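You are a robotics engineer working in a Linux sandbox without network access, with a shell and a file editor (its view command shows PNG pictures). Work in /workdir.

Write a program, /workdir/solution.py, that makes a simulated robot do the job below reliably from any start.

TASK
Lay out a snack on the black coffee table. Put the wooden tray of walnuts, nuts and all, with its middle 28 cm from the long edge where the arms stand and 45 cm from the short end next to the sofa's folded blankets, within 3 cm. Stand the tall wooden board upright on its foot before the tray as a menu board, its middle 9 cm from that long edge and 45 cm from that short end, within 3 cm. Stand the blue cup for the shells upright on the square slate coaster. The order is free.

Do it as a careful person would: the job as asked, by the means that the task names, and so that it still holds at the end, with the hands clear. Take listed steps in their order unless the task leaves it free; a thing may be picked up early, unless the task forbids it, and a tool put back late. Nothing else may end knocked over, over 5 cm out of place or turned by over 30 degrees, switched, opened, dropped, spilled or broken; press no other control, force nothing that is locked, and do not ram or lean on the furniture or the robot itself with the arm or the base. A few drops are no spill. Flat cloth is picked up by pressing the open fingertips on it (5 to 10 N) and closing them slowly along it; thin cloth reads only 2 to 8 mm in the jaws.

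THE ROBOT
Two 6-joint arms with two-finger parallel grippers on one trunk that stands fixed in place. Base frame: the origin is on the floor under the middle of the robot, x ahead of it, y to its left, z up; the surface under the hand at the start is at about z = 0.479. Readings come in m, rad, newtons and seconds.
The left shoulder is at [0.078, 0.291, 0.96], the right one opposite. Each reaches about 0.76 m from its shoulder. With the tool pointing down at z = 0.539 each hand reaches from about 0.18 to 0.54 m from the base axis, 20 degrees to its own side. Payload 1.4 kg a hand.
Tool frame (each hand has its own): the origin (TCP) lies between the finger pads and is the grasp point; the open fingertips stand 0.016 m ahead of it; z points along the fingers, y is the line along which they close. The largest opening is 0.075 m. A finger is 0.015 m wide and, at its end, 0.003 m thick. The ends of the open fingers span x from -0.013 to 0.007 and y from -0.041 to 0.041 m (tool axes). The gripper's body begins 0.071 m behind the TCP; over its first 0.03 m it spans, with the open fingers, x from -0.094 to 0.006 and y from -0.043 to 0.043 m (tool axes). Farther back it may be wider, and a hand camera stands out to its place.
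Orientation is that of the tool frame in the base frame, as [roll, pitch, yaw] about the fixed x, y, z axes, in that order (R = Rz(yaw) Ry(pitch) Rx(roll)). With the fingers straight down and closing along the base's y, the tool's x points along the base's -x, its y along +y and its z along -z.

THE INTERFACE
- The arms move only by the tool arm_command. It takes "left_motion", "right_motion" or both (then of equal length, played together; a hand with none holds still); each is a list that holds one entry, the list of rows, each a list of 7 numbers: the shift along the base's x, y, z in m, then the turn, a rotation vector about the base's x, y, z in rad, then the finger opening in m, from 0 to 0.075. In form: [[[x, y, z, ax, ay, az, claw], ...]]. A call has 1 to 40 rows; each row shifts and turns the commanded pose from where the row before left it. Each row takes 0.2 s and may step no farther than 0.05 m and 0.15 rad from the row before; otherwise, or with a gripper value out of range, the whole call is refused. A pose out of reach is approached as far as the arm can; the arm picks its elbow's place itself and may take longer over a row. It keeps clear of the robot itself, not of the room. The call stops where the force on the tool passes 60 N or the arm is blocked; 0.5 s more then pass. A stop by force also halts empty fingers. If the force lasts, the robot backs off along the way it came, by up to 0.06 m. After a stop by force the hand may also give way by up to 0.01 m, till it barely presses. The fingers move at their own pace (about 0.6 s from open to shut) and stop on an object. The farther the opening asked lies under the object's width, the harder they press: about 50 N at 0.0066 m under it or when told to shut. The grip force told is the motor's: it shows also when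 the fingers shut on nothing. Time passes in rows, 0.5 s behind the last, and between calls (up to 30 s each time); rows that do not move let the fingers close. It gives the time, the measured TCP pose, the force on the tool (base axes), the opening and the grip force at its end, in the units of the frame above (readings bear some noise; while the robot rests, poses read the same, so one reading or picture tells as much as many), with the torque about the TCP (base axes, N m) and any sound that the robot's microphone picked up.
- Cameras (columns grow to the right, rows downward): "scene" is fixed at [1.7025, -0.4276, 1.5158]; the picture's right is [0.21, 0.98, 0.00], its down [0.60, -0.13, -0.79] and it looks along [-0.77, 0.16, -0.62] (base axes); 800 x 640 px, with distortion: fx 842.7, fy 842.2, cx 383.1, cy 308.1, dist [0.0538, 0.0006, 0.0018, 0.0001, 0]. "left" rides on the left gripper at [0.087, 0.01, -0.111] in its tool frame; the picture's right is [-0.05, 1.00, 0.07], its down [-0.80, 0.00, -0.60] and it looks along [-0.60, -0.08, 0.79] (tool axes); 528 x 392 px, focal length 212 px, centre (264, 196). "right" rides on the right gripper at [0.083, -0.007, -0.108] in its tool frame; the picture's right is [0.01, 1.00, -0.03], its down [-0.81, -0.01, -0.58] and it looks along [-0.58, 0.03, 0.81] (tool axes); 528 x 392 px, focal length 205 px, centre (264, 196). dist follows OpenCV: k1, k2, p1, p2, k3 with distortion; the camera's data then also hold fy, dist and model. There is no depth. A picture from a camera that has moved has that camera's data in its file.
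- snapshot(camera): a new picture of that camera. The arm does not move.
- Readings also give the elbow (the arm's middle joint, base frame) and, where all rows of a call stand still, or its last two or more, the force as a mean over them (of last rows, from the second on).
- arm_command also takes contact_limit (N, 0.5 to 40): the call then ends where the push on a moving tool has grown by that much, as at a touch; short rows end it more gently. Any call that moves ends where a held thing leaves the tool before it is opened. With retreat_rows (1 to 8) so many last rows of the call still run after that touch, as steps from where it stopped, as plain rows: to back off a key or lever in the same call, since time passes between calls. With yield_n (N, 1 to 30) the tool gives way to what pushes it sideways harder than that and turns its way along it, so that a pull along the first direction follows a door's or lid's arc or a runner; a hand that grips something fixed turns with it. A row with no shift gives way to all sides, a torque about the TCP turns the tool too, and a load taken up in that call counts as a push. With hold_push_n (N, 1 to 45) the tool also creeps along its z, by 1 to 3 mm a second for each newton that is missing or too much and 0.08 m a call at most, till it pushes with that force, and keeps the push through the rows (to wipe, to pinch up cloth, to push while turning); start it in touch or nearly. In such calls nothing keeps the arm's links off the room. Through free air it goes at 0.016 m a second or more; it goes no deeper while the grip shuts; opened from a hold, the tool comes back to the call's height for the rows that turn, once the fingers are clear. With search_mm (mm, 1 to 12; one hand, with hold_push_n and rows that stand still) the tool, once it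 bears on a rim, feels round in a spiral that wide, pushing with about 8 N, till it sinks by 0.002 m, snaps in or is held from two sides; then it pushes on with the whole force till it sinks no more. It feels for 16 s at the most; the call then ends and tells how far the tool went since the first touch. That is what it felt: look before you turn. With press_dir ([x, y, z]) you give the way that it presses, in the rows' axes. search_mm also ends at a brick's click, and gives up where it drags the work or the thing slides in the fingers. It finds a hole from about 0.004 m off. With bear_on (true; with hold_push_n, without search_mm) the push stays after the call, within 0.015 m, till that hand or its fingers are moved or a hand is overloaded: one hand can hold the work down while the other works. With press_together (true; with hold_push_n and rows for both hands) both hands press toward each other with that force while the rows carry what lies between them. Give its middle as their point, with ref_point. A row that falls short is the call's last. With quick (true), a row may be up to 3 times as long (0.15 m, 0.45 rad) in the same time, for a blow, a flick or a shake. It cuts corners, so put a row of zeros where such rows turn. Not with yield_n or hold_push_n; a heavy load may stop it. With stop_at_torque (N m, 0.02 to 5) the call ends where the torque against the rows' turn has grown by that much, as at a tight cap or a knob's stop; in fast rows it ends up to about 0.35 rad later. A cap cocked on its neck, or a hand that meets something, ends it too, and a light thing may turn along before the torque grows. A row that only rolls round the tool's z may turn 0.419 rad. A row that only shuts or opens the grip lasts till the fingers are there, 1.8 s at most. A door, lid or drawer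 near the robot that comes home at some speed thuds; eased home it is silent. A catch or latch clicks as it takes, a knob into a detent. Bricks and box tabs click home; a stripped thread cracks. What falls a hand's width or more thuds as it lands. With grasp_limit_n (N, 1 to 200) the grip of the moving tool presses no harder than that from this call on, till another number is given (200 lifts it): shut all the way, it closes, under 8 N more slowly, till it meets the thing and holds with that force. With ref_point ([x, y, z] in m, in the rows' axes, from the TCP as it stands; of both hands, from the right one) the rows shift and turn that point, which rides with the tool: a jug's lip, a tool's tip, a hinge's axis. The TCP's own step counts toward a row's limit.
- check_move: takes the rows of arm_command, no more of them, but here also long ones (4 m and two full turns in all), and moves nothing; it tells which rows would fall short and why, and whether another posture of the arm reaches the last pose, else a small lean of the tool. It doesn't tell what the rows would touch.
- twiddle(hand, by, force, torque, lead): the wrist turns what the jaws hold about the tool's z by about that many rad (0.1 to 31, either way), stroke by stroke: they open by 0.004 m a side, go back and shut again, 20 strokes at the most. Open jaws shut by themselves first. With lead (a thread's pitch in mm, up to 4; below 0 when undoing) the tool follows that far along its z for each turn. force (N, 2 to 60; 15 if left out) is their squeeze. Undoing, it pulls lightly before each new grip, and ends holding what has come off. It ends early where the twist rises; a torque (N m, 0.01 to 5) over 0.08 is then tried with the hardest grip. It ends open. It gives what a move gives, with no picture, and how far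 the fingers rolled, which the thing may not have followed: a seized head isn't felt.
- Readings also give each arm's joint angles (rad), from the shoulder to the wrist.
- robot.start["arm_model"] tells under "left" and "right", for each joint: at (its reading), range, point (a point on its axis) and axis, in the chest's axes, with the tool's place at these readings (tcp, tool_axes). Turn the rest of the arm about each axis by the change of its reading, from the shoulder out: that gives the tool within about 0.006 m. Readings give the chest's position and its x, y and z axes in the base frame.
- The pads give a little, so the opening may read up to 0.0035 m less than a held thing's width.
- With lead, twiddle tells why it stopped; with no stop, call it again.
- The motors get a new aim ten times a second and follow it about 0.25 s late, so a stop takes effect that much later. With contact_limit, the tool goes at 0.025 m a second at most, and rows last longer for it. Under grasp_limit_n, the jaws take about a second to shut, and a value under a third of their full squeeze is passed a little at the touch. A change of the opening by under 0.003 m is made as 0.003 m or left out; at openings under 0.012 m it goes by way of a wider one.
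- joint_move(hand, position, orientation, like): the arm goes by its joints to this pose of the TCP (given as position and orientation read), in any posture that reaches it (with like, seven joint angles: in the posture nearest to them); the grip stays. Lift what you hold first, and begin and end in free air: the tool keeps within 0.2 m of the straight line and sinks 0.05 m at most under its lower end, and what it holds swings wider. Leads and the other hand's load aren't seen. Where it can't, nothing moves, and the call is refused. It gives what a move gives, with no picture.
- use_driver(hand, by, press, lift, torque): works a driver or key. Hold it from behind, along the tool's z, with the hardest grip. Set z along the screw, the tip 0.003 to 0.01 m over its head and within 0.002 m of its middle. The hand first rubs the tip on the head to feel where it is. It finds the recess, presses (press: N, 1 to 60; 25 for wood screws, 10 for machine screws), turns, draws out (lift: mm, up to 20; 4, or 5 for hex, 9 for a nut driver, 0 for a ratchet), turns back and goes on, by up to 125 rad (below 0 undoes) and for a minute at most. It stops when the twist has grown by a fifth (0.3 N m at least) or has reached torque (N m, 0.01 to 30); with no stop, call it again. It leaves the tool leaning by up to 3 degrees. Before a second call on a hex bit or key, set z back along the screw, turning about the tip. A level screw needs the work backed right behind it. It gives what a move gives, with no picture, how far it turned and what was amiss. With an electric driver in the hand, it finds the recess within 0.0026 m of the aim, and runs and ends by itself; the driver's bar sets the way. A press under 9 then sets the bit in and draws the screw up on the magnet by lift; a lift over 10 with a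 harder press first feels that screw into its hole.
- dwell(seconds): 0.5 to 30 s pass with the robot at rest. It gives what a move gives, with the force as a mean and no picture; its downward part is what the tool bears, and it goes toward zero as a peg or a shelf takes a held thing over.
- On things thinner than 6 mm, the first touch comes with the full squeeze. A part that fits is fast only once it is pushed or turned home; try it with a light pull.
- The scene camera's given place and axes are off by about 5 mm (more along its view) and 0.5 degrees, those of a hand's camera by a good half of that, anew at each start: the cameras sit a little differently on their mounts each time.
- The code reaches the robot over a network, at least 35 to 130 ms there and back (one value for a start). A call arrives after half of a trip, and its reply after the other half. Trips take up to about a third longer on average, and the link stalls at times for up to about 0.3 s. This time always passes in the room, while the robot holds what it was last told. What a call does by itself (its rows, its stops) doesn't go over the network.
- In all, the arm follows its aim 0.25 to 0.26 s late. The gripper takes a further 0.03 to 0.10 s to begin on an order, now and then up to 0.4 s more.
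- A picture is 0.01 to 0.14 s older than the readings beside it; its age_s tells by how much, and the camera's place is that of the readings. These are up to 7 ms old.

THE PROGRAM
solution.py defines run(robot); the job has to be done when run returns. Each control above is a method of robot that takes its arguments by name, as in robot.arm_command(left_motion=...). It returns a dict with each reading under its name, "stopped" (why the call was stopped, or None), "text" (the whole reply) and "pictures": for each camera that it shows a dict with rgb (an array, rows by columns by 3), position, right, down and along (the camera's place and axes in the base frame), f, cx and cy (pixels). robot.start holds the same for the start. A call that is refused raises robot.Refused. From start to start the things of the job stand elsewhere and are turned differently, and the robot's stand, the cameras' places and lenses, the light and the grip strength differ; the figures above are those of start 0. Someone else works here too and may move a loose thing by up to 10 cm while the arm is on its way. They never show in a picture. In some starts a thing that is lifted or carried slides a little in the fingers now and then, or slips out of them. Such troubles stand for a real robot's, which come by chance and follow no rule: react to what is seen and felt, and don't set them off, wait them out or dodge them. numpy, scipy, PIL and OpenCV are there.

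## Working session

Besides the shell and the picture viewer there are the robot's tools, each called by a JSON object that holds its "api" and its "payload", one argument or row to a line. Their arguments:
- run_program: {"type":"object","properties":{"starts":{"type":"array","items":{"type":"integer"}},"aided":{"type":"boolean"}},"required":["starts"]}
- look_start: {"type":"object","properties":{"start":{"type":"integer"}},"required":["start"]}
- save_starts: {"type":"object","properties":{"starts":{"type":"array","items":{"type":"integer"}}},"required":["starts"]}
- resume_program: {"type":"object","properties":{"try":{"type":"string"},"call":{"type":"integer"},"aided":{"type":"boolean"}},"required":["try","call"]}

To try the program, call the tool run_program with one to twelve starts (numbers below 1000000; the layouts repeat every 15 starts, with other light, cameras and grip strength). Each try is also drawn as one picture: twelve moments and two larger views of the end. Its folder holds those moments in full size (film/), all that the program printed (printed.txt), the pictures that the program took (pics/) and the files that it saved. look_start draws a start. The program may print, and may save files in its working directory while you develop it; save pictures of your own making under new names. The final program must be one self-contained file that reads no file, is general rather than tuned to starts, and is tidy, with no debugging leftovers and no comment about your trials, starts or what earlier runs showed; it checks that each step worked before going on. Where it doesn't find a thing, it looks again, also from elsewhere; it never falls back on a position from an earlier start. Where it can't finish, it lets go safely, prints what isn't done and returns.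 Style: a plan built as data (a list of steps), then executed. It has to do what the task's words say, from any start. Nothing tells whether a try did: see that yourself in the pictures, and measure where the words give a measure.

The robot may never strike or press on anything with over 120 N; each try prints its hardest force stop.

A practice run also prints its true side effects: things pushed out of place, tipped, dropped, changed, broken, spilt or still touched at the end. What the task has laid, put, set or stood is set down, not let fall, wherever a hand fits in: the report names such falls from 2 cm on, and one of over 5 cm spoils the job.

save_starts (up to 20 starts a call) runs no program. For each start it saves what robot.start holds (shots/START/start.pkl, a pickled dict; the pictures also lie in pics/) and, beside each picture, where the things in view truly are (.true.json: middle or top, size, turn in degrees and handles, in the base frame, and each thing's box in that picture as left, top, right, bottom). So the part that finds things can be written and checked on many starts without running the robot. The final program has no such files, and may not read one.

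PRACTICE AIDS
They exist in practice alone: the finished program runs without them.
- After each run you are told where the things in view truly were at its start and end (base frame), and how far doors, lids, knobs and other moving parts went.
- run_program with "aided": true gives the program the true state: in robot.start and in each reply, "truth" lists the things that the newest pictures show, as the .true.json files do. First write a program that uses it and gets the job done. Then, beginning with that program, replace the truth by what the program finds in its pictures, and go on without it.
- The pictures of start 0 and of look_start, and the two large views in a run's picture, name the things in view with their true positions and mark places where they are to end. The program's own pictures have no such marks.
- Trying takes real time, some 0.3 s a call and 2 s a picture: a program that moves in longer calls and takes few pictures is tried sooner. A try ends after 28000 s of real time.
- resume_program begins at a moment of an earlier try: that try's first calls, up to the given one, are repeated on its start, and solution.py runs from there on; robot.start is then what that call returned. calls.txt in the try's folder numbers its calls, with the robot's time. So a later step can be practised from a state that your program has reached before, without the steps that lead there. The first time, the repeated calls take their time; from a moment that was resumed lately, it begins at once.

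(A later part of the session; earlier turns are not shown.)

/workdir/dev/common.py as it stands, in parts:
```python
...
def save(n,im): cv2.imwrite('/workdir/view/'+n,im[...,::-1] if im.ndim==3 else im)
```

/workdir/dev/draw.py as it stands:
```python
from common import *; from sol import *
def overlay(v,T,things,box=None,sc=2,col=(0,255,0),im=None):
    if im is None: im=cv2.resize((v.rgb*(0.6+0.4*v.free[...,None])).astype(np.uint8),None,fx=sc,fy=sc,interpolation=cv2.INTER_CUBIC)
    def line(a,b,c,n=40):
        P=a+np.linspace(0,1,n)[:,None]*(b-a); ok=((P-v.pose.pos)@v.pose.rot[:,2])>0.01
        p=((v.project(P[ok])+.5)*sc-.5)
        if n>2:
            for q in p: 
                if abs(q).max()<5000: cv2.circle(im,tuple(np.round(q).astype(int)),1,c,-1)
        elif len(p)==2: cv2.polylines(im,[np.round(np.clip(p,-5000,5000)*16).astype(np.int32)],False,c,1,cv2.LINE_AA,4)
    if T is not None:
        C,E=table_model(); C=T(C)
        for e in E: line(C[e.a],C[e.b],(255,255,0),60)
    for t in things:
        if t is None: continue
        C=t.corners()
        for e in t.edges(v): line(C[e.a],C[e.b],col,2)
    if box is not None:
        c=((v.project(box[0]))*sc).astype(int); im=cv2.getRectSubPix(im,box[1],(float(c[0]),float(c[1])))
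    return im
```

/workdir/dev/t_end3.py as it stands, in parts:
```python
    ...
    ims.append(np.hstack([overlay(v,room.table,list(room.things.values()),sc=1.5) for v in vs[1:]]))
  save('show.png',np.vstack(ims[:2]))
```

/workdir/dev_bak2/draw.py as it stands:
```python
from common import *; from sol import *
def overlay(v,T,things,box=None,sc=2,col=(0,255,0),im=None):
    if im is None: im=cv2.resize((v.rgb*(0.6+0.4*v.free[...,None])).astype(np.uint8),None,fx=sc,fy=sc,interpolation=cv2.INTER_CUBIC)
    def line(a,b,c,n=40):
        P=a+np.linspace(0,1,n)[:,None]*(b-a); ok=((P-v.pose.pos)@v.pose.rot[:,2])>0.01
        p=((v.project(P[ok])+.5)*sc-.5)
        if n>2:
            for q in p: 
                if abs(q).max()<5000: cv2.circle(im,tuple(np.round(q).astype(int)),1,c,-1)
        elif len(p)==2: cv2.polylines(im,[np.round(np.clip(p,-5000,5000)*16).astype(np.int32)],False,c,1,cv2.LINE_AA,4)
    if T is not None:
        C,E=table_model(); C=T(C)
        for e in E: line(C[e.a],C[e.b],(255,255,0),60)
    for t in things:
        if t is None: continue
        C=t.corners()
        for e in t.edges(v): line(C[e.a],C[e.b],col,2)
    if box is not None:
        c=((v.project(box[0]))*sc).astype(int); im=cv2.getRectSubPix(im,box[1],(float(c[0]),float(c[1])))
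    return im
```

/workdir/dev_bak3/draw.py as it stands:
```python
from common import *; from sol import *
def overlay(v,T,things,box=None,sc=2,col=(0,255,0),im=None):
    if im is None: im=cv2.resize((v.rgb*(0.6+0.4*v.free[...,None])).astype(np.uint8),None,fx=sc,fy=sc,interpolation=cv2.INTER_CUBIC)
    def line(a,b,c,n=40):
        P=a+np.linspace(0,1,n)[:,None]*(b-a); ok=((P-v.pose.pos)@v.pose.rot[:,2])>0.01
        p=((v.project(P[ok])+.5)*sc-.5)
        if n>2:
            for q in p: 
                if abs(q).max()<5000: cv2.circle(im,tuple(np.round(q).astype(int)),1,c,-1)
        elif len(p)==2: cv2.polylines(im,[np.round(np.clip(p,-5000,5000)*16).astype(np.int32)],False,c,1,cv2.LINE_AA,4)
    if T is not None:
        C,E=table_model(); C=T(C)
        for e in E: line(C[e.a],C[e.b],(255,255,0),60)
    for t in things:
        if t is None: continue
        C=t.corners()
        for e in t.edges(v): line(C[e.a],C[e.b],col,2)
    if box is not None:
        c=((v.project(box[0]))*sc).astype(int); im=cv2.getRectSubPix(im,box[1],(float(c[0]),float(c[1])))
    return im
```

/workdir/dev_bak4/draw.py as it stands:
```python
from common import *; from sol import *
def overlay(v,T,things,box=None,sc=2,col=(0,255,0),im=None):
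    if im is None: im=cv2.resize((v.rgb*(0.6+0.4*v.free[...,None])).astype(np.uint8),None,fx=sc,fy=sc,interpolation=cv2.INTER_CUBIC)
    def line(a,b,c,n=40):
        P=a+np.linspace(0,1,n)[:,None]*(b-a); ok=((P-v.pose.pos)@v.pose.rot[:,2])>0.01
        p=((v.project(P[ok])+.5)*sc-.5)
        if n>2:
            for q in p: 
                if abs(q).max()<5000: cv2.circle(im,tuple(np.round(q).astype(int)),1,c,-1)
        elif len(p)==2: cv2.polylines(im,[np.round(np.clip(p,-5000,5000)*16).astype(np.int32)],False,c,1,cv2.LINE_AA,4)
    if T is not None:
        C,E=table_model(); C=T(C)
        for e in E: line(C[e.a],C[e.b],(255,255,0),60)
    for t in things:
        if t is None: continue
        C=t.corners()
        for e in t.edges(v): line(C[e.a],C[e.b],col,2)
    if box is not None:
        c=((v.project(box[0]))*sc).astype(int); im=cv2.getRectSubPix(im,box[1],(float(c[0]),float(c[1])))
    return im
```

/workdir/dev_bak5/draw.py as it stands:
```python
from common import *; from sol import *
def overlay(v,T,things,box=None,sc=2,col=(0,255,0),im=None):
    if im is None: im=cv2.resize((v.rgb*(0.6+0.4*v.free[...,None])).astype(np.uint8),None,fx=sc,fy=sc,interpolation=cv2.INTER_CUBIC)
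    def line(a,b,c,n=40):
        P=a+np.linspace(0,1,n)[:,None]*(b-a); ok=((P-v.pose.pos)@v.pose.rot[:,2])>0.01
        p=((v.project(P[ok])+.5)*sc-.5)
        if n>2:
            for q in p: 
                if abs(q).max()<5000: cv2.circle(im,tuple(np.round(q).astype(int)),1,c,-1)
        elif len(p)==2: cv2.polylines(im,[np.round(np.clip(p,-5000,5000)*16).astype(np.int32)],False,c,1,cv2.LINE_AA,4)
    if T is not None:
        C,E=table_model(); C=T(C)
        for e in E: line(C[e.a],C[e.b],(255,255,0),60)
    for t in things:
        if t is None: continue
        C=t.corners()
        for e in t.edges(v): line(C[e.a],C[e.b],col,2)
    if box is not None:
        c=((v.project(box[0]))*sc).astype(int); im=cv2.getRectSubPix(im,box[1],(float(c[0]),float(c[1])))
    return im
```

```bash
cd /workdir/dev && cat > t_body3.py <<'E'
from t_body import *
from draw import save
im=np.full((520,1500,3),255,np.uint8)
Z=np.array([P.pos[2] for _,P,_ in D])
def px(k,x,z): return int(500*k+(x-.0)*1600),int((1.08-z)*1250)
for (a,P,_),b in zip(D,B):
    if P.pos[2]>.86: continue
    rest=np.delete(b,[16,17,18,19,20],0)[9:]; rest=rest[(rest[:,2]+rest[:,3]>.8)&(rest[:,2]-rest[:,3]<.92)]
    other=len(rest) and (rest[:,0]-rest[:,3]).min()<.18
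    c=(200,200,200) if other else (255,0,0) if a.side=='right' else (0,0,255)
    cv2.circle(im,px(0,b[16,0],b[16,2]),2,c,-1)
    cv2.circle(im,px(1,b[12,0],b[12,2]),2,(0,0,0),-1)
    cv2.circle(im,(px(2,b[16,0],0)[0],int(260+b[16,1]*420)),2,c,-1)
for k in range(3):
    for x in np.arange(0.05,.3,.05): cv2.line(im,px(k,x,1.08),px(k,x,.66),(0,200,0),1); cv2.putText(im,'%.2f'%x,px(k,x,1.06),0,.4,(0,0,0))
for z in np.arange(.7,1.06,.05): cv2.line(im,px(0,0,z),px(2,0,z),(0,200,0),1); cv2.putText(im,'%.2f'%z,px(0,0,z),0,.4,(0,0,0))
save('show.png',im)
E
OMP_NUM_THREADS=1 python3 t_body3.py
```

```text
(no output)
```

View /workdir/view/show.png

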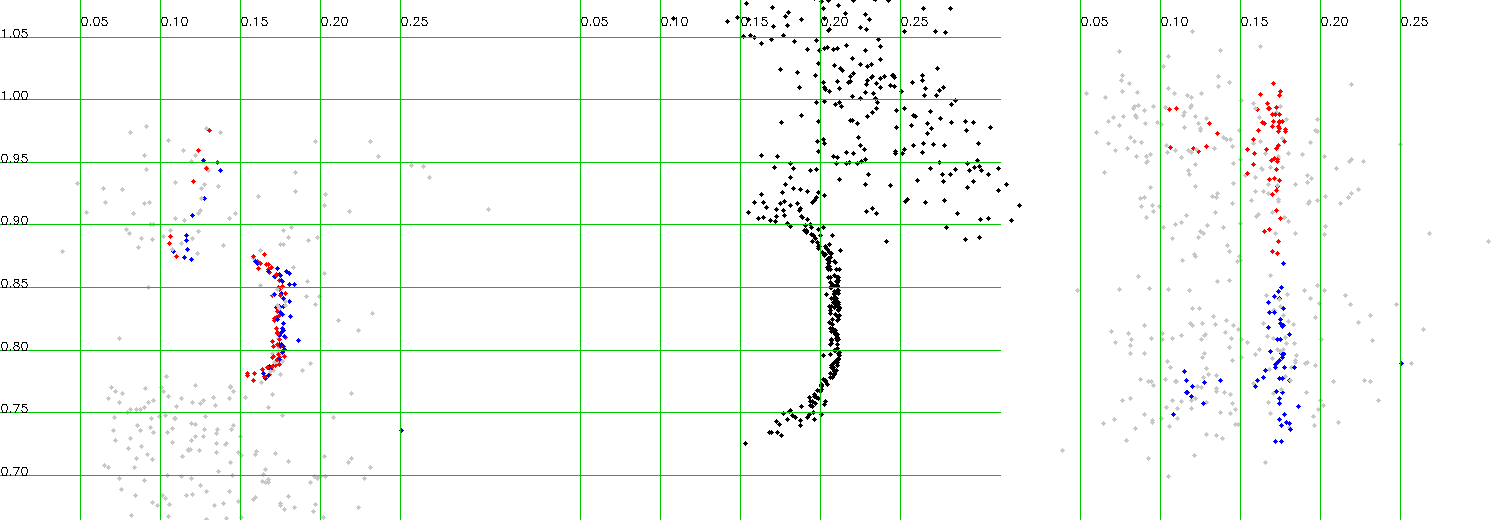

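```bash
cd /workdir && wc -l dev/*.py && cat dev/p4_arm.py
```

```text
    28 dev/common.py
    37 dev/debug.py
    20 dev/draw.py
    37 dev/e2.py
    17 dev/e3.py
     9 dev/ed.py
     8 dev/ev.py
    26 dev/exp_head.py
  1579 dev/final.py
    21 dev/k1.py
    27 dev/k2.py
    21 dev/kin.py
    14 dev/list.py
     9 dev/mont.py
    89 dev/p1_base.py
   304 dev/p2_view.py
   254 dev/p3_things.py
   281 dev/p4_arm.py
   157 dev/p5_room.py
   203 dev/p6_plan.py
   321 dev/p7_do.py
    13 dev/r1.py
    19 dev/r2.py
    36 dev/show.py
  1646 dev/sol.py
     9 dev/t2.py
     8 dev/t3.py
     6 dev/t4.py
    27 dev/t5.py
    15 dev/t6.py
    32 dev/t7.py
    30 dev/t_all.py
    15 dev/t_avg.py
     4 dev/t_b.py
    29 dev/t_board.py
    12 dev/t_board2.py
    36 dev/t_board3.py
    11 dev/t_board4.py
    23 dev/t_body.py
    15 dev/t_body2.py
    17 dev/t_body3.py
    15 dev/t_box.py
    13 dev/t_box2.py
    22 dev/t_co.py
    20 dev/t_cup.py
     5 dev/t_door.py
     6 dev/t_end2.py
    14 dev/t_end3.py
    17 dev/t_full.py
    12 dev/t_legs.py
    15 dev/t_p2.py
     6 dev/t_park.py
    22 dev/t_plan.py
     7 dev/t_rooms.py
    18 dev/t_sc.py
    15 dev/t_table.py
    22 dev/t_things.py
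    15 dev/t_z.py
     8 dev/v_all.py
     8 dev/v_box.py
    27 dev/v_co.py
    15 dev/v_end.py
    12 dev/v_end2.py
     9 dev/v_m.py
    12 dev/z1.py
    13 dev/z2.py
    32 dev/z3.py
    32 dev/z4.py
    14 dev/z5.py
    16 dev/z6.py
  5907 total
# ---------------------------------------------------------------- the arms

FINGERS_DOWN = np.diag([-1.0, 1.0, -1.0])
WIDE_OPEN = 0.075
FINGERTIP = 0.016                       # ahead of the grasp point
MOST_ROWS = 40
LONGEST_ROW = (0.048, 0.145)            # shift and turn
JOINTS = [0, 1, 3, 4, 5, 6]             # the third of the seven readings is not a joint
STIFFNESS = (80.0, 80.0, 25.0, 25.0)    # N m per rad: shoulder, elbow, wrist pitch, wrist yaw
TRAVEL_HEIGHT = TABLE_Z_ROUGHLY + 0.48  # above everything on the table
PARKING_BEARINGS = np.array([65, 40, 15]) * DEG
FINGER_CORNERS = np.array([(5, 0, 14), (12, 0, -55), (5, 4, 14), (7.6, 6, -12), (12, 19, -55),
                           (-8, 0, 12), (-36, 0, -30), (12, 20, -67), (12, 0, -67)]) / 1000
FINGER_EDGES = ((0, 1), (2, 3), (3, 4), (5, 6), (7, 8))


class Trouble(Exception):
    """A step did not work out as planned."""


def pointing(heading, pitch):
    """Tool axes with the fingers down, the camera behind the heading and the tips swung ahead by pitch."""
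    return turn(UP * heading) @ turn((0, -pitch, 0)) @ FINGERS_DOWN


def gripper_solids(opening):
    """Convex parts that enclose the gripper, in the tool frame."""
    def tapered(*levels):
        return np.array([(x, y, z) for z, xs, ys in levels for x in xs for y in ys])

    inner, outer = opening / 2 - 0.0015, opening / 2 + 0.022
    finger = tapered((0.017, (-0.012, 0.007), (inner, inner + 0.006)), (-0.06, (-0.07, 0.014), (inner, outer)))
    slides = tapered(*((z, (-0.095, 0.014), (-max(outer, 0.046), max(outer, 0.046))) for z in (-0.062, -0.08)))
    body = tapered(*((z, (-0.095, 0.006), (-0.045, 0.045)) for z in (-0.07, -0.14)))
    return [finger, finger * (1, -1, 1), slides, body]


class Arm:
    """One arm: its reach and bulk, and its motions in true poses rather than in read ones."""

    def __init__(self, robot, side):
        self.robot, self.side = robot, side
        self._learn_links(robot.start)
        self.note(robot.start)
        self.command, self.opening = self.read, WIDE_OPEN
        self.error = np.zeros(6)        # shift and turn from the read pose of the tool to the true one
        self.load, self.load_at = 0.0, np.zeros(3)      # weight carried, and where in the tool frame
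        self.may_lean = 0.0
        picture = robot.start["pictures"][side]
        self.mount = self.read.inverse() @ View(picture).pose
        self.mount_places = []
        self.first_view = self.look(picture)
        self.parking = self._parking_bearing(robot.start["pictures"]["scene"]["position"])

    def _learn_links(self, start):
        model = start["arm_model"][self.side]
        points = np.array(model["point"])[JOINTS]
        tcp, axes = np.array(model["tcp"]), np.array(model["tool_axes"])
        self.limits = np.array(model["range"])[JOINTS]
        self.hub = np.array([*points[0, :2], points[1, 2]]) + start["chest position"]
        self.shoulder_offset = length(points[1, :2] - points[0, :2])
        self.upper, self.fore = length(np.diff(points[1:4], axis=0))
        self.wrist = np.array([(points[5] - tcp) @ axes[0], 0, (points[4] - tcp) @ axes[2]])
        self.neck = abs((points[4] - points[3]) @ axes[2])

    def _parking_bearing(self, camera):
        """The bearing far to the side at which the idle arm hides little of the table from the scene camera."""
        rays = np.array(list(itertools.product(np.arange(0.25, 0.9, 0.05), np.arange(-0.5, 0.5, 0.05),
                                               [TABLE_Z_ROUGHLY]))) - camera
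        rays /= length(rays)[:, None]

        def drawback(bearing):
            balls = self.bulk(self.aloft(bearing), WIDE_OPEN)
            hidden = length(np.cross(rays[:, None], balls[:, :3] - camera)) < balls[:, 3]
            return hidden.any(1).mean() - 0.05 * abs(bearing)

        return min(PARKING_BEARINGS * np.sign(self.hub[1]), key=drawback)

    def _aim_camera(self, view):
        """Corrects the camera's place on the hand by where the picture shows the fingers."""
        finger = FINGER_CORNERS + (0, self.width / 2, 0)
        corners = np.vstack([finger, finger * (1, -1, 1)])
        edges = [Edge(a + first, b + first, "crease") for first in (0, len(finger)) for a, b in FINGER_EDGES]
        shift, evidence, _ = fit_edges(view.moved(self.mount @ view.pose.inverse()), lambda x: corners - x,
                                       lambda x: edges, [0.003] * 3, (10, 5, 3, 2))
        if evidence > 0.25:
            self.mount_places.append(self.mount.pos + shift)
            self.mount = Pose(np.median(self.mount_places, axis=0), self.mount.rot)

    def note(self, reply):
        orientation = Rotation.from_euler("xyz", reply[f"{self.side}_orientation"])
        self.read = Pose(reply[f"{self.side}_position"], orientation.as_matrix())
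        self.width = reply[f"{self.side}_grip_width"]

    @property
    def tool(self):
        """Where the tool truly is."""
        return nudge(self.error, self.read.pos) @ self.read

    def reading(self, tool):
        """What the pose reads when the tool truly is there."""
        return nudge(-self.error, tool.pos) @ tool

    def posture(self, tool):
        """For a tool pose: the leeway left to the arm (m; below 0 it is out of reach) and its joints' places."""
        wrist = tool(self.wrist)
        out = (wrist - self.hub) * (1, 1, 0)
        out /= length(out)
        across = np.cross(UP, out)
        ahead = tool.rot[:, 2] - across * (tool.rot[:, 2] @ across)
        ahead /= length(ahead)
        back = np.cross(across, ahead)
        shoulder, knuckle = self.hub + self.shoulder_offset * out, wrist - self.neck * ahead
        way = knuckle - shoulder
        span = min(length(way), self.upper + self.fore - 1e-4)
        lift = np.arctan2(way @ out, way[2]) - np.arccos(
            np.clip((self.upper ** 2 + span ** 2 - self.fore ** 2) / (2 * self.upper * span), -1, 1))
        elbow = shoulder + self.upper * (np.sin(lift) * out + np.cos(lift) * UP)
        bend = np.arctan2(np.cross(knuckle - elbow, ahead) @ across, (knuckle - elbow) @ ahead)
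        roll = np.arccos(np.clip(back @ tool.rot[:, 0], -1, 1))
        angles_left = (self.limits[1, 1] - lift, self.limits[3, 1] - abs(bend - 0.24), self.limits[5, 1] - roll)
        leeway = min(self.upper + self.fore - length(way), 0.1 * min(angles_left))
        return leeway, (shoulder, elbow, knuckle, wrist, wrist - 0.055 * back)

    def bulk(self, tool, opening):
        """Balls (x, y, z, radius) that fill the arm at a tool pose; the last two are the fingertips."""
        _, (shoulder, elbow, knuckle, wrist, motor) = self.posture(tool)
        half = opening / 2
        groups = [
            (np.linspace(shoulder, elbow, 5), 0.05),
            (np.linspace(elbow, knuckle, 8), 0.04),
            ([wrist, motor, tool((-0.044, 0, -0.11))], 0.042),
            (tool([self.mount.pos + (0.008, 0, -0.01)]), 0.025),
            (tool(np.linspace((0, 0, -0.12), self.mount.pos, 4)), 0.012),
            (tool([(x, y * max(half + 0.012, 0.033), -0.076) for x in (-0.084, -0.044, -0.002)
                   for y in (-1, -0.5, 0, 0.5, 1)]), 0.016),
            (tool([(x, y * (half + 0.005), -0.035) for x in (-0.032, 0) for y in (-1, 1)]), 0.011),
            (tool([(-0.003, y * (half + 0.002), 0.008) for y in (-1, 1)]), 0.009),
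        ]
        return np.array([(*point, radius) for points, radius in groups for point in points])

    def solids(self, own_camera):
        """Convex solids that hide the room from this arm's own camera, or from another one."""
        if own_camera:
            return [self.tool(solid) for solid in gripper_solids(self.width)]
        ball = np.vstack([ring(1, 0, 8), ring(0.6, 0.85, 8), ring(0.6, -0.85, 8)])
        return [row[:3] + (row[3] + 0.006) * ball for row in self.bulk(self.tool, self.width)]

    def look(self, picture=None):
        view = View(picture or self.robot.snapshot(camera=self.side)["pictures"][self.side])
        if self.opening and len(self.mount_places) < 7:
            self._aim_camera(view)
        view.pose = self.tool @ self.mount
        return view.without(self.solids(own_camera=True))

    def sag(self, tool):
        """Shift and turn of the tool for each newton that it carries."""
        _, (shoulder, elbow, knuckle, wrist, motor) = self.posture(tool)
        across = np.cross(UP, shoulder - self.hub)
        sag = np.zeros(6)
        for joint, axis, stiffness in zip((shoulder, elbow, knuckle, wrist), [across] * 3 + [motor - wrist], STIFFNESS):
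            axis = axis / length(axis)
            give = axis * (np.cross(tool(self.load_at) - joint, -UP) @ axis) / stiffness
            sag += np.r_[np.cross(give, tool.pos - joint), give]
        return sag

    def _send(self, rows, openings=None):
        openings = [self.opening] * len(rows) if openings is None else openings
        rows = [[*map(float, row), float(opening)] for row, opening in zip(rows, openings)]
        try:
            reply = self.robot.arm_command(**{f"{self.side}_motion": [rows]})
        except self.robot.Refused as refusal:
            raise Trouble(f"the {self.side} arm refuses to move: {refusal}") from refusal
        self.note(reply)
        self.reply = reply; dbg_call(self, rows, reply) #DBG
        return reply["stopped"] or ("is out of reach" if "out of reach" in reply["text"] else None)

    def _command_for(self, pose):
        read = self.reading(pose)
        return nudge(-self.load * self.sag(read), read.pos) @ read

    def leaning(self, pose, most):
        """The pose with the fingertips swung outward along their closing line as far as reach demands."""
        closing = pose.rot[:, 1] * (1, 1, 0)
        axis = np.cross(closing, UP) / length(closing) * np.sign(closing @ (pose.pos - self.hub))
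        for angle in np.arange(0, most + DEG / 4, DEG / 2):
            leant = Pose(pose.pos, turn(angle * axis) @ pose.rot)
            if self.posture(leant)[0] > 0.004:
                break
        return leant

    def _within_reach(self, pose):
        """The pose, leant as far as allowed and then drawn in by as much as the arm is too short for it."""
        pose = self.leaning(pose, self.may_lean)
        _, (shoulder, _, knuckle, _, _) = self.posture(pose)
        out = (knuckle - shoulder) * (1, 1, 0)
        farthest = np.sqrt(max((self.upper + self.fore - 0.001) ** 2 - (knuckle - shoulder)[2] ** 2, 0))
        return pose.shifted(out * min(0, farthest / length(out) - 1))

    def _follow(self, aims, speed):
        """Runs straight through commanded poses, easing into and out of each. Raises Trouble if stopped."""
        poses = [self.command]
        for aim in aims:
            start = poses[-1]
            distance, angle = start.gap(aim)
            count = int(np.ceil(max(distance / (0.2 * speed), angle / min(0.13, 1.2 * speed), 0.1)))
            steps = np.ones(count) if count < 2 else np.r_[0.3, 0.7, np.ones(count - 2), 0.7, 0.3]
            for share in np.cumsum(steps) / steps.sum():
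                last, pose = poses[-1], self._within_reach(start.toward(aim, share))
                rows = 1 + int(np.divide(last.gap(pose), LONGEST_ROW).max())
                poses += [last.toward(pose, (row + 1) / rows) for row in range(rows)]
        for begin in range(0, len(poses) - 1, MOST_ROWS):
            part = list(itertools.pairwise(poses[begin:begin + MOST_ROWS + 1]))
            stopped = self._send([[*(b.pos - a.pos), *turn_vector(b.rot @ a.rot.T)] for a, b in part])
            self.command = part[-1][1]
            if stopped:
                way = [a.toward(b, share) for a, b in part for share in np.linspace(0, 1, 11)]
                reached = min(way, key=lambda pose: np.dot(pose.gap(self.read), (1, 0.1)))
                self.command = self.read if "the measured one" in stopped else reached
                raise Trouble(f"the {self.side} arm {stopped}")

    def move(self, *poses, speed=0.2):
        """Takes the tool along straight lines through the true poses."""
        self._follow([self._command_for(pose) for pose in poses], speed)

    def edge_to(self, pose, speed):
        """Moves by what the tool lacks of the pose, which keeps the allowance for the joints' friction."""
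        here, aim = self._command_for(self.tool), self._command_for(pose)
        self._follow([Pose(self.command.pos + aim.pos - here.pos, aim.rot @ here.rot.T @ self.command.rot)], speed)

    def lower(self, pose, speed=0.04):
        """Steers down to the pose in short steps, or until the tool stays farther behind than friction explains."""
        lag = self.tool.pos[2] - self.command.pos[2]
        for _ in range(12):
            left = self.tool.pos[2] - pose.pos[2]
            if left < 0.002 or self.tool.pos[2] - self.command.pos[2] > lag + 0.018:
                return
            self.edge_to(pose.shifted(UP * (left - left / np.ceil(left / 0.009))), speed)
            dbg('  lower', (self.tool.pos - pose.pos) * 1000, self.tool.gap(pose)[1] / DEG) #DBG

    def check_lag(self):
        if self.command.gap(self._command_for(self.tool))[0] > 0.05:
            raise Trouble(f"the {self.side} arm falls short of its aim")

    def grip(self, opening):
        """Opens or shuts the fingers a little at a time."""
        count = int(np.clip(abs(opening - self.width) / 0.005, 1, 8))
        openings = np.r_[np.linspace(self.width, opening, count + 1)[1:], opening, opening]
        self.opening = opening
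        openings = np.clip(openings[(openings > 0.012) | (openings == opening)], 0, WIDE_OPEN)
        self._send(np.zeros((len(openings), 6)), openings)

    def bearing(self, tool):
        way = tool.pos - self.hub
        return np.arctan2(way[1], way[0])

    def aloft(self, bearing):
        """The pose in which the hand travels at this bearing from the shoulder."""
        place = self.hub[:2] + 0.37 * np.array([np.cos(bearing), np.sin(bearing)])
        return Pose((*place, TRAVEL_HEIGHT), pointing(bearing, 20 * DEG))

    def swing(self, bearing, *then):
        """Draws the hand up, swings it round to the bearing and goes on through further poses."""
        first = self.bearing(self.tool)
        bearings = np.linspace(first, bearing, 2 + int(abs(bearing - first) / (60 * DEG)))
        self.move(*map(self.aloft, bearings), *then)
        distance, angle = self.command.gap(self.read)
        if distance > 0.016 or angle > 3 * DEG:     # a stop has shifted the robot's own commanded pose
            dbg('RESYNC', distance, angle / DEG) #DBG
            aim, self.command = self.command, self.read
            self._follow([aim], 0.1)

    def rise(self, height):
        if self.tool.pos[2] < height:
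            self.move(Pose((*self.tool.pos[:2], height), self.tool.rot), speed=0.08)

    def park(self):
        if self.tool.gap(self.aloft(self.parking))[0] > 0.05:
            self.swing(self.parking)
```

```bash
cd /workdir && cat dev/p6_plan.py
```

```text
# ---------------------------------------------------------------- planning a transfer

@dataclass(frozen=True)
class Handling:
    opening: float          # of the fingers on the way in and out
    widths: tuple           # the openings that a sound hold may read
    weight: float           # roughly, in N
    depth: float            # of the grasp point under the thing's top
    wobble: float = 0.0     # by how much it may come to lean in the fingers between two looks
    tip: float = 0.0        # by how much it may be tipped where an upright hand would not reach


HANDLING = {
    "tray": Handling(0.021, (0.002, 0.012), 5.0, 0.004, wobble=0.06, tip=11 * DEG),
    "cup": Handling(0.038, (0.002, 0.018), 3.0, 0.008, wobble=0.06),
    "board": Handling(0.065, (0.012, 0.03), 10.0, 0.024),
}
HOVER = 0.09            # from where the hand takes its first look
CARRY_HEIGHT = 0.017    # so low that a thing that slips out comes to no harm
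CARRY_STEP = 0.024      # so short that a thing that slides down cannot shove the coaster far
REGRASP_COST = 6.0


@dataclass
class Grasp:
    arm: Arm
    pose: Pose          # of the tool, in the thing's frame
    cost: float

    def is_like(self, other):
        return self.arm is other.arm and self.pose.rot[:, 1] @ other.pose.rot[:, 1] > np.cos(30 * DEG)


def grasp_poses(thing):
    """Ways to pinch the thing from above: (tool pose in its frame, cost)."""
    height = thing.size[2] - HANDLING[thing.name].depth

    def pinch(heading, aside, back, pitch, lean=0.0):
        place = turn(UP * heading) @ (-back, aside, height)
        return Pose(place, turn(UP * heading) @ turn((lean, 0, 0)) @ pointing(0, pitch * DEG))

    if thing.name == "tray":
        for quarter, side, pitch in itertools.product(range(4), (-1, 1), (-8, 2, 12, 20, 26, 32)):
            at_end = 1 - quarter % 2        # where its weight has the longer lever
            rim = (thing.size[at_end] - TRAY_WALL) / 2
            yield pinch(quarter * np.pi / 2, side * rim, 0.003, pitch), 10 * at_end + ((pitch - 12) / 20) ** 2
    elif thing.name == "cup":
        rim = 0.95 * CUP_MOUTH * thing.size[0]      # the flat inner finger lies across the curved wall
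        for heading, side in itertools.product(np.arange(0, 360, 20) * DEG, (-1, 1)):
            yield pinch(heading, side * rim, 0.007, 14, side * 3 * DEG), 0.0
    else:
        for heading, pitch in itertools.product((-np.pi / 2, np.pi / 2), (-8, 2, 12, 22, 32, 42)):
            yield pinch(heading, 0, 0.003, pitch), ((pitch - 12) / 20) ** 2


def crowding(clearance, wanted, needed):
    """A cost that rises as the clearance falls below what is wanted; endless below what is needed."""
    return np.inf if clearance < needed else 3 * ramp(clearance, wanted, needed) ** 2


class Planner:
    """Chooses the hand, the grasp, the place and the path for moving one thing."""

    def __init__(self, room, name, ignoring=None):
        self.room, self.thing = room, room.things[name]
        self.obstacles = room.others(name, ignoring)
        self.handling = HANDLING[name]

    def arm_cost(self, arm, tool):
        read = arm.reading(tool)
        leeway, _ = arm.posture(read)
        if leeway < 0.003 and (leeway < -0.05 or arm.posture(arm.leaning(read, self.handling.tip))[0] < 0.003):
            return np.inf
        cost = 2 * ramp(leeway, 0.06, 0.01) ** 2 + 150 * max(0.01 - leeway, 0)
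        balls = arm.bulk(tool, self.handling.opening)
        gaps = [(balls[:-2, 2] - balls[:-2, 3]).min() - self.room.table.pos[2]]
        for thing in self.obstacles:
            if thing.name == "box":     # small things lie on its lid and stick out
                thing = replace(thing, size=thing.size + (0.04, 0.02, 0.02))
            if thing.name != "coaster":
                gaps.append((thing.distance(balls[:, :3]) - balls[:, 3]).min())
        return cost + crowding(min(gaps), 0.035, 0.004)

    def grasp_cost(self, grasp, place):
        """The cost of having the hand at the thing in this place, and of its way there."""
        arm, tool = grasp.arm, place @ grasp.pose
        cost = self.arm_cost(arm, tool)
        if cost < np.inf:
            hover, aloft = tool.shifted(UP * HOVER), arm.aloft(arm.bearing(tool))
            cost += 0.3 * sum(self.arm_cost(arm, hover.toward(aloft, share)) for share in (0, 0.3, 0.6))
            cost += 0.1 * hover.gap(aloft)[1] ** 2
        return cost

    def place_cost(self, place):
        points = place(self.thing.footprint()) + UP * 0.003
        gaps = [thing.distance(points).min() for thing in self.obstacles
                if thing.pose.pos[2] + thing.size[2] > place.pos[2] + 0.003]
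        return crowding(min(gaps, default=1.0), 0.022, 0.002)

    def stopovers(self, goal):
        """Places on the way at which the thing could change hands."""
        table = self.room.table
        first, last = table.inverse() @ self.thing.pose, table.inverse() @ goal
        for u, share in itertools.product((-0.2, -0.16, -0.12), (0.3, 0.5, 0.65, 0.8, 0.95)):
            v = first.pos[1] + share * (last.pos[1] - first.pos[1])
            yield table @ Pose.level(u, v, 0, first.yaw + wrap(last.yaw - first.yaw, np.pi)), 0.0

    def transfer(self, goals, failed=()):
        """The best grasp for the way to one of the (pose, cost) goals, if it can be unlike the failed ones.

        Gives the grasp, the place to go to and whether that is only a stopover; or None.
        """
        grasps = [Grasp(arm, pose, cost) for arm in self.room.arms for pose, cost in grasp_poses(self.thing)]
        own = np.array([grasp.cost + sum(map(grasp.is_like, failed)) for grasp in grasps])

        def costs(places, among):
            table = np.full((len(places), len(grasps)), np.inf)
            for row, (place, cost) in zip(table, places):
                cost += self.place_cost(place)
                if cost < np.inf:
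                    row[among] = [cost + self.grasp_cost(grasps[k], place) for k in np.flatnonzero(among)]
            return table

        taking = own + [self.grasp_cost(grasp, self.thing.pose) for grasp in grasps]
        leaving = costs(goals, own < np.inf)
        direct = taking + leaving
        goal, k = np.unravel_index(direct.argmin(), direct.shape)
        dbg('direct', direct.min(), grasps[k].arm.side, goals[goal][1]) #DBG
        if direct.min() > REGRASP_COST:
            finishing = own + leaving.min(0)
            stopovers = list(self.stopovers(goals[0][0]))
            pausing = costs(stopovers, np.minimum(taking, finishing) < np.inf)
            total = (taking + pausing).min(1) + (finishing + pausing).min(1) + REGRASP_COST
            dbg('stopover', total.min()) #DBG
            if total.min() < direct.min():
                stop = total.argmin()
                return grasps[(taking + pausing[stop]).argmin()], stopovers[stop][0], True
        return (grasps[k], goals[goal][0], False) if direct.min() < np.inf else None

    def doorsteps(self, goal):
        """For a way onto the coaster, the places squarely before its sides: a shove from there does not turn it."""
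        for coaster in (thing for thing in self.obstacles if thing.name == "coaster"):
            distance = (coaster.size[0] + self.thing.size[0]) / 2
            if goal.gap(coaster.pose)[0] < distance < self.thing.pose.gap(coaster.pose)[0]:
                return list((self.room.table.inverse() @ coaster.pose)(ring(distance, 0, 4))[:, :2])
        return []

    def path(self, arm, grasp_pose, goal):
        """Level poses a short step apart from the thing's place to the goal: into a lane, along it, and out."""
        table = self.room.table
        first, last = (np.array([*pose.pos[:2], pose.yaw])
                       for pose in (table.inverse() @ self.thing.pose, table.inverse() @ goal))
        tools = [pose @ grasp_pose for pose in (self.thing.pose, goal)]
        bearings = [arm.bearing(tool) for tool in tools]
        rolls = [wrap(tool.yaw + np.pi - bearing) for tool, bearing in zip(tools, bearings)]
        swing = np.diff(rolls)[0] + np.diff(bearings)[0]        # the way round that the wrist can go
        last[2] = first[2] + swing + wrap(last[2] - first[2] - swing)

        routes, doorsteps = [], self.doorsteps(goal)
        for lane, detour, yaw in itertools.product((first[0], last[0], *np.arange(-0.28, -0.09, 0.02)),
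                                                   (0, -0.05, 0.05, 0.1), (first[2], last[2])):
            entry = first[1] + detour
            exits = doorsteps or [(lane, entry + share * (last[1] - entry)) for share in (0, 0.5, 0.8, 1)]
            routes += [[first, (lane, entry, yaw), (u, v, last[2]), last] for u, v in exits]
        routes = np.array(routes)
        legs = length(np.diff(routes, axis=1) * (1, 1, 0.1))
        u, v, yaw = np.moveaxis(np.linspace(routes[:, :-1], routes[:, 1:], 10, axis=2), -1, 0)[..., None]
        x, y, _ = self.thing.footprint().T
        points = np.stack(np.broadcast_arrays(u + x * np.cos(yaw) - y * np.sin(yaw),
                                              v + x * np.sin(yaw) + y * np.cos(yaw), 0.003), -1)
        risk = ramp(points[..., 1].max(-1), TABLE_HALF[1] - 0.02, TABLE_HALF[1] + 0.08) ** 2
        risk += ramp(points[..., 0].max(-1), 0.0, 0.12) ** 2
        risk += ramp(u[..., 0], 0.05 - TABLE_HALF[0], -TABLE_HALF[0]) ** 2
        for thing in self.obstacles:
            near = (3 * ramp(thing.distance(table(points)).min(-1), 0.04, -0.08)) ** 2
            risk += near * (0.03 if thing.name == "coaster" else 1.0)
        costs = (legs * (1 + 30 * risk.mean(-1)) + 0.01 * (legs > 0)).sum(1)

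        def poses(route):
            return [self.carried(table @ Pose.level(u, v, 0, yaw)) for u, v, yaw in route]

        def full_cost(k):
            on_the_way = np.linspace(routes[k, :-1], routes[k, 1:], 3)[1:].reshape(-1, 3)
            return costs[k] + 0.02 * sum(min(self.arm_cost(arm, pose @ grasp_pose), 50) for pose in poses(on_the_way))

        best = min(np.argsort(costs)[:30], key=full_cost)
        dbg('route', np.round(routes[best] * (1000, 1000, 1 / DEG)).tolist(), costs[best], full_cost(best)) #DBG
        counts = np.ceil((legs[best] - 0.008) / CARRY_STEP).astype(int)
        return poses(np.vstack([np.linspace(a, b, count + 1)[1:]
                                for a, b, count in zip(routes[best], routes[best, 1:], counts)]))

    def nearness_to_coaster(self, place):
        """1 where the next step could take the thing over the coaster, 0 well away from it."""
        gaps = [thing.distance(place(self.thing.footprint()) * (1, 1, 0) + UP * thing.top[2]).min()
                for thing in self.obstacles if thing.name == "coaster"]
        return ramp(min(gaps, default=1.0), 2 * CARRY_STEP, CARRY_STEP)

    def carried(self, place):
        """The pose in which the thing is carried over this place."""
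        height = CARRY_HEIGHT + KINDS["coaster"].size[2] * self.nearness_to_coaster(place)
        return Pose.level(*place.pos[:2], self.room.table.pos[2] + height, place.yaw)
```

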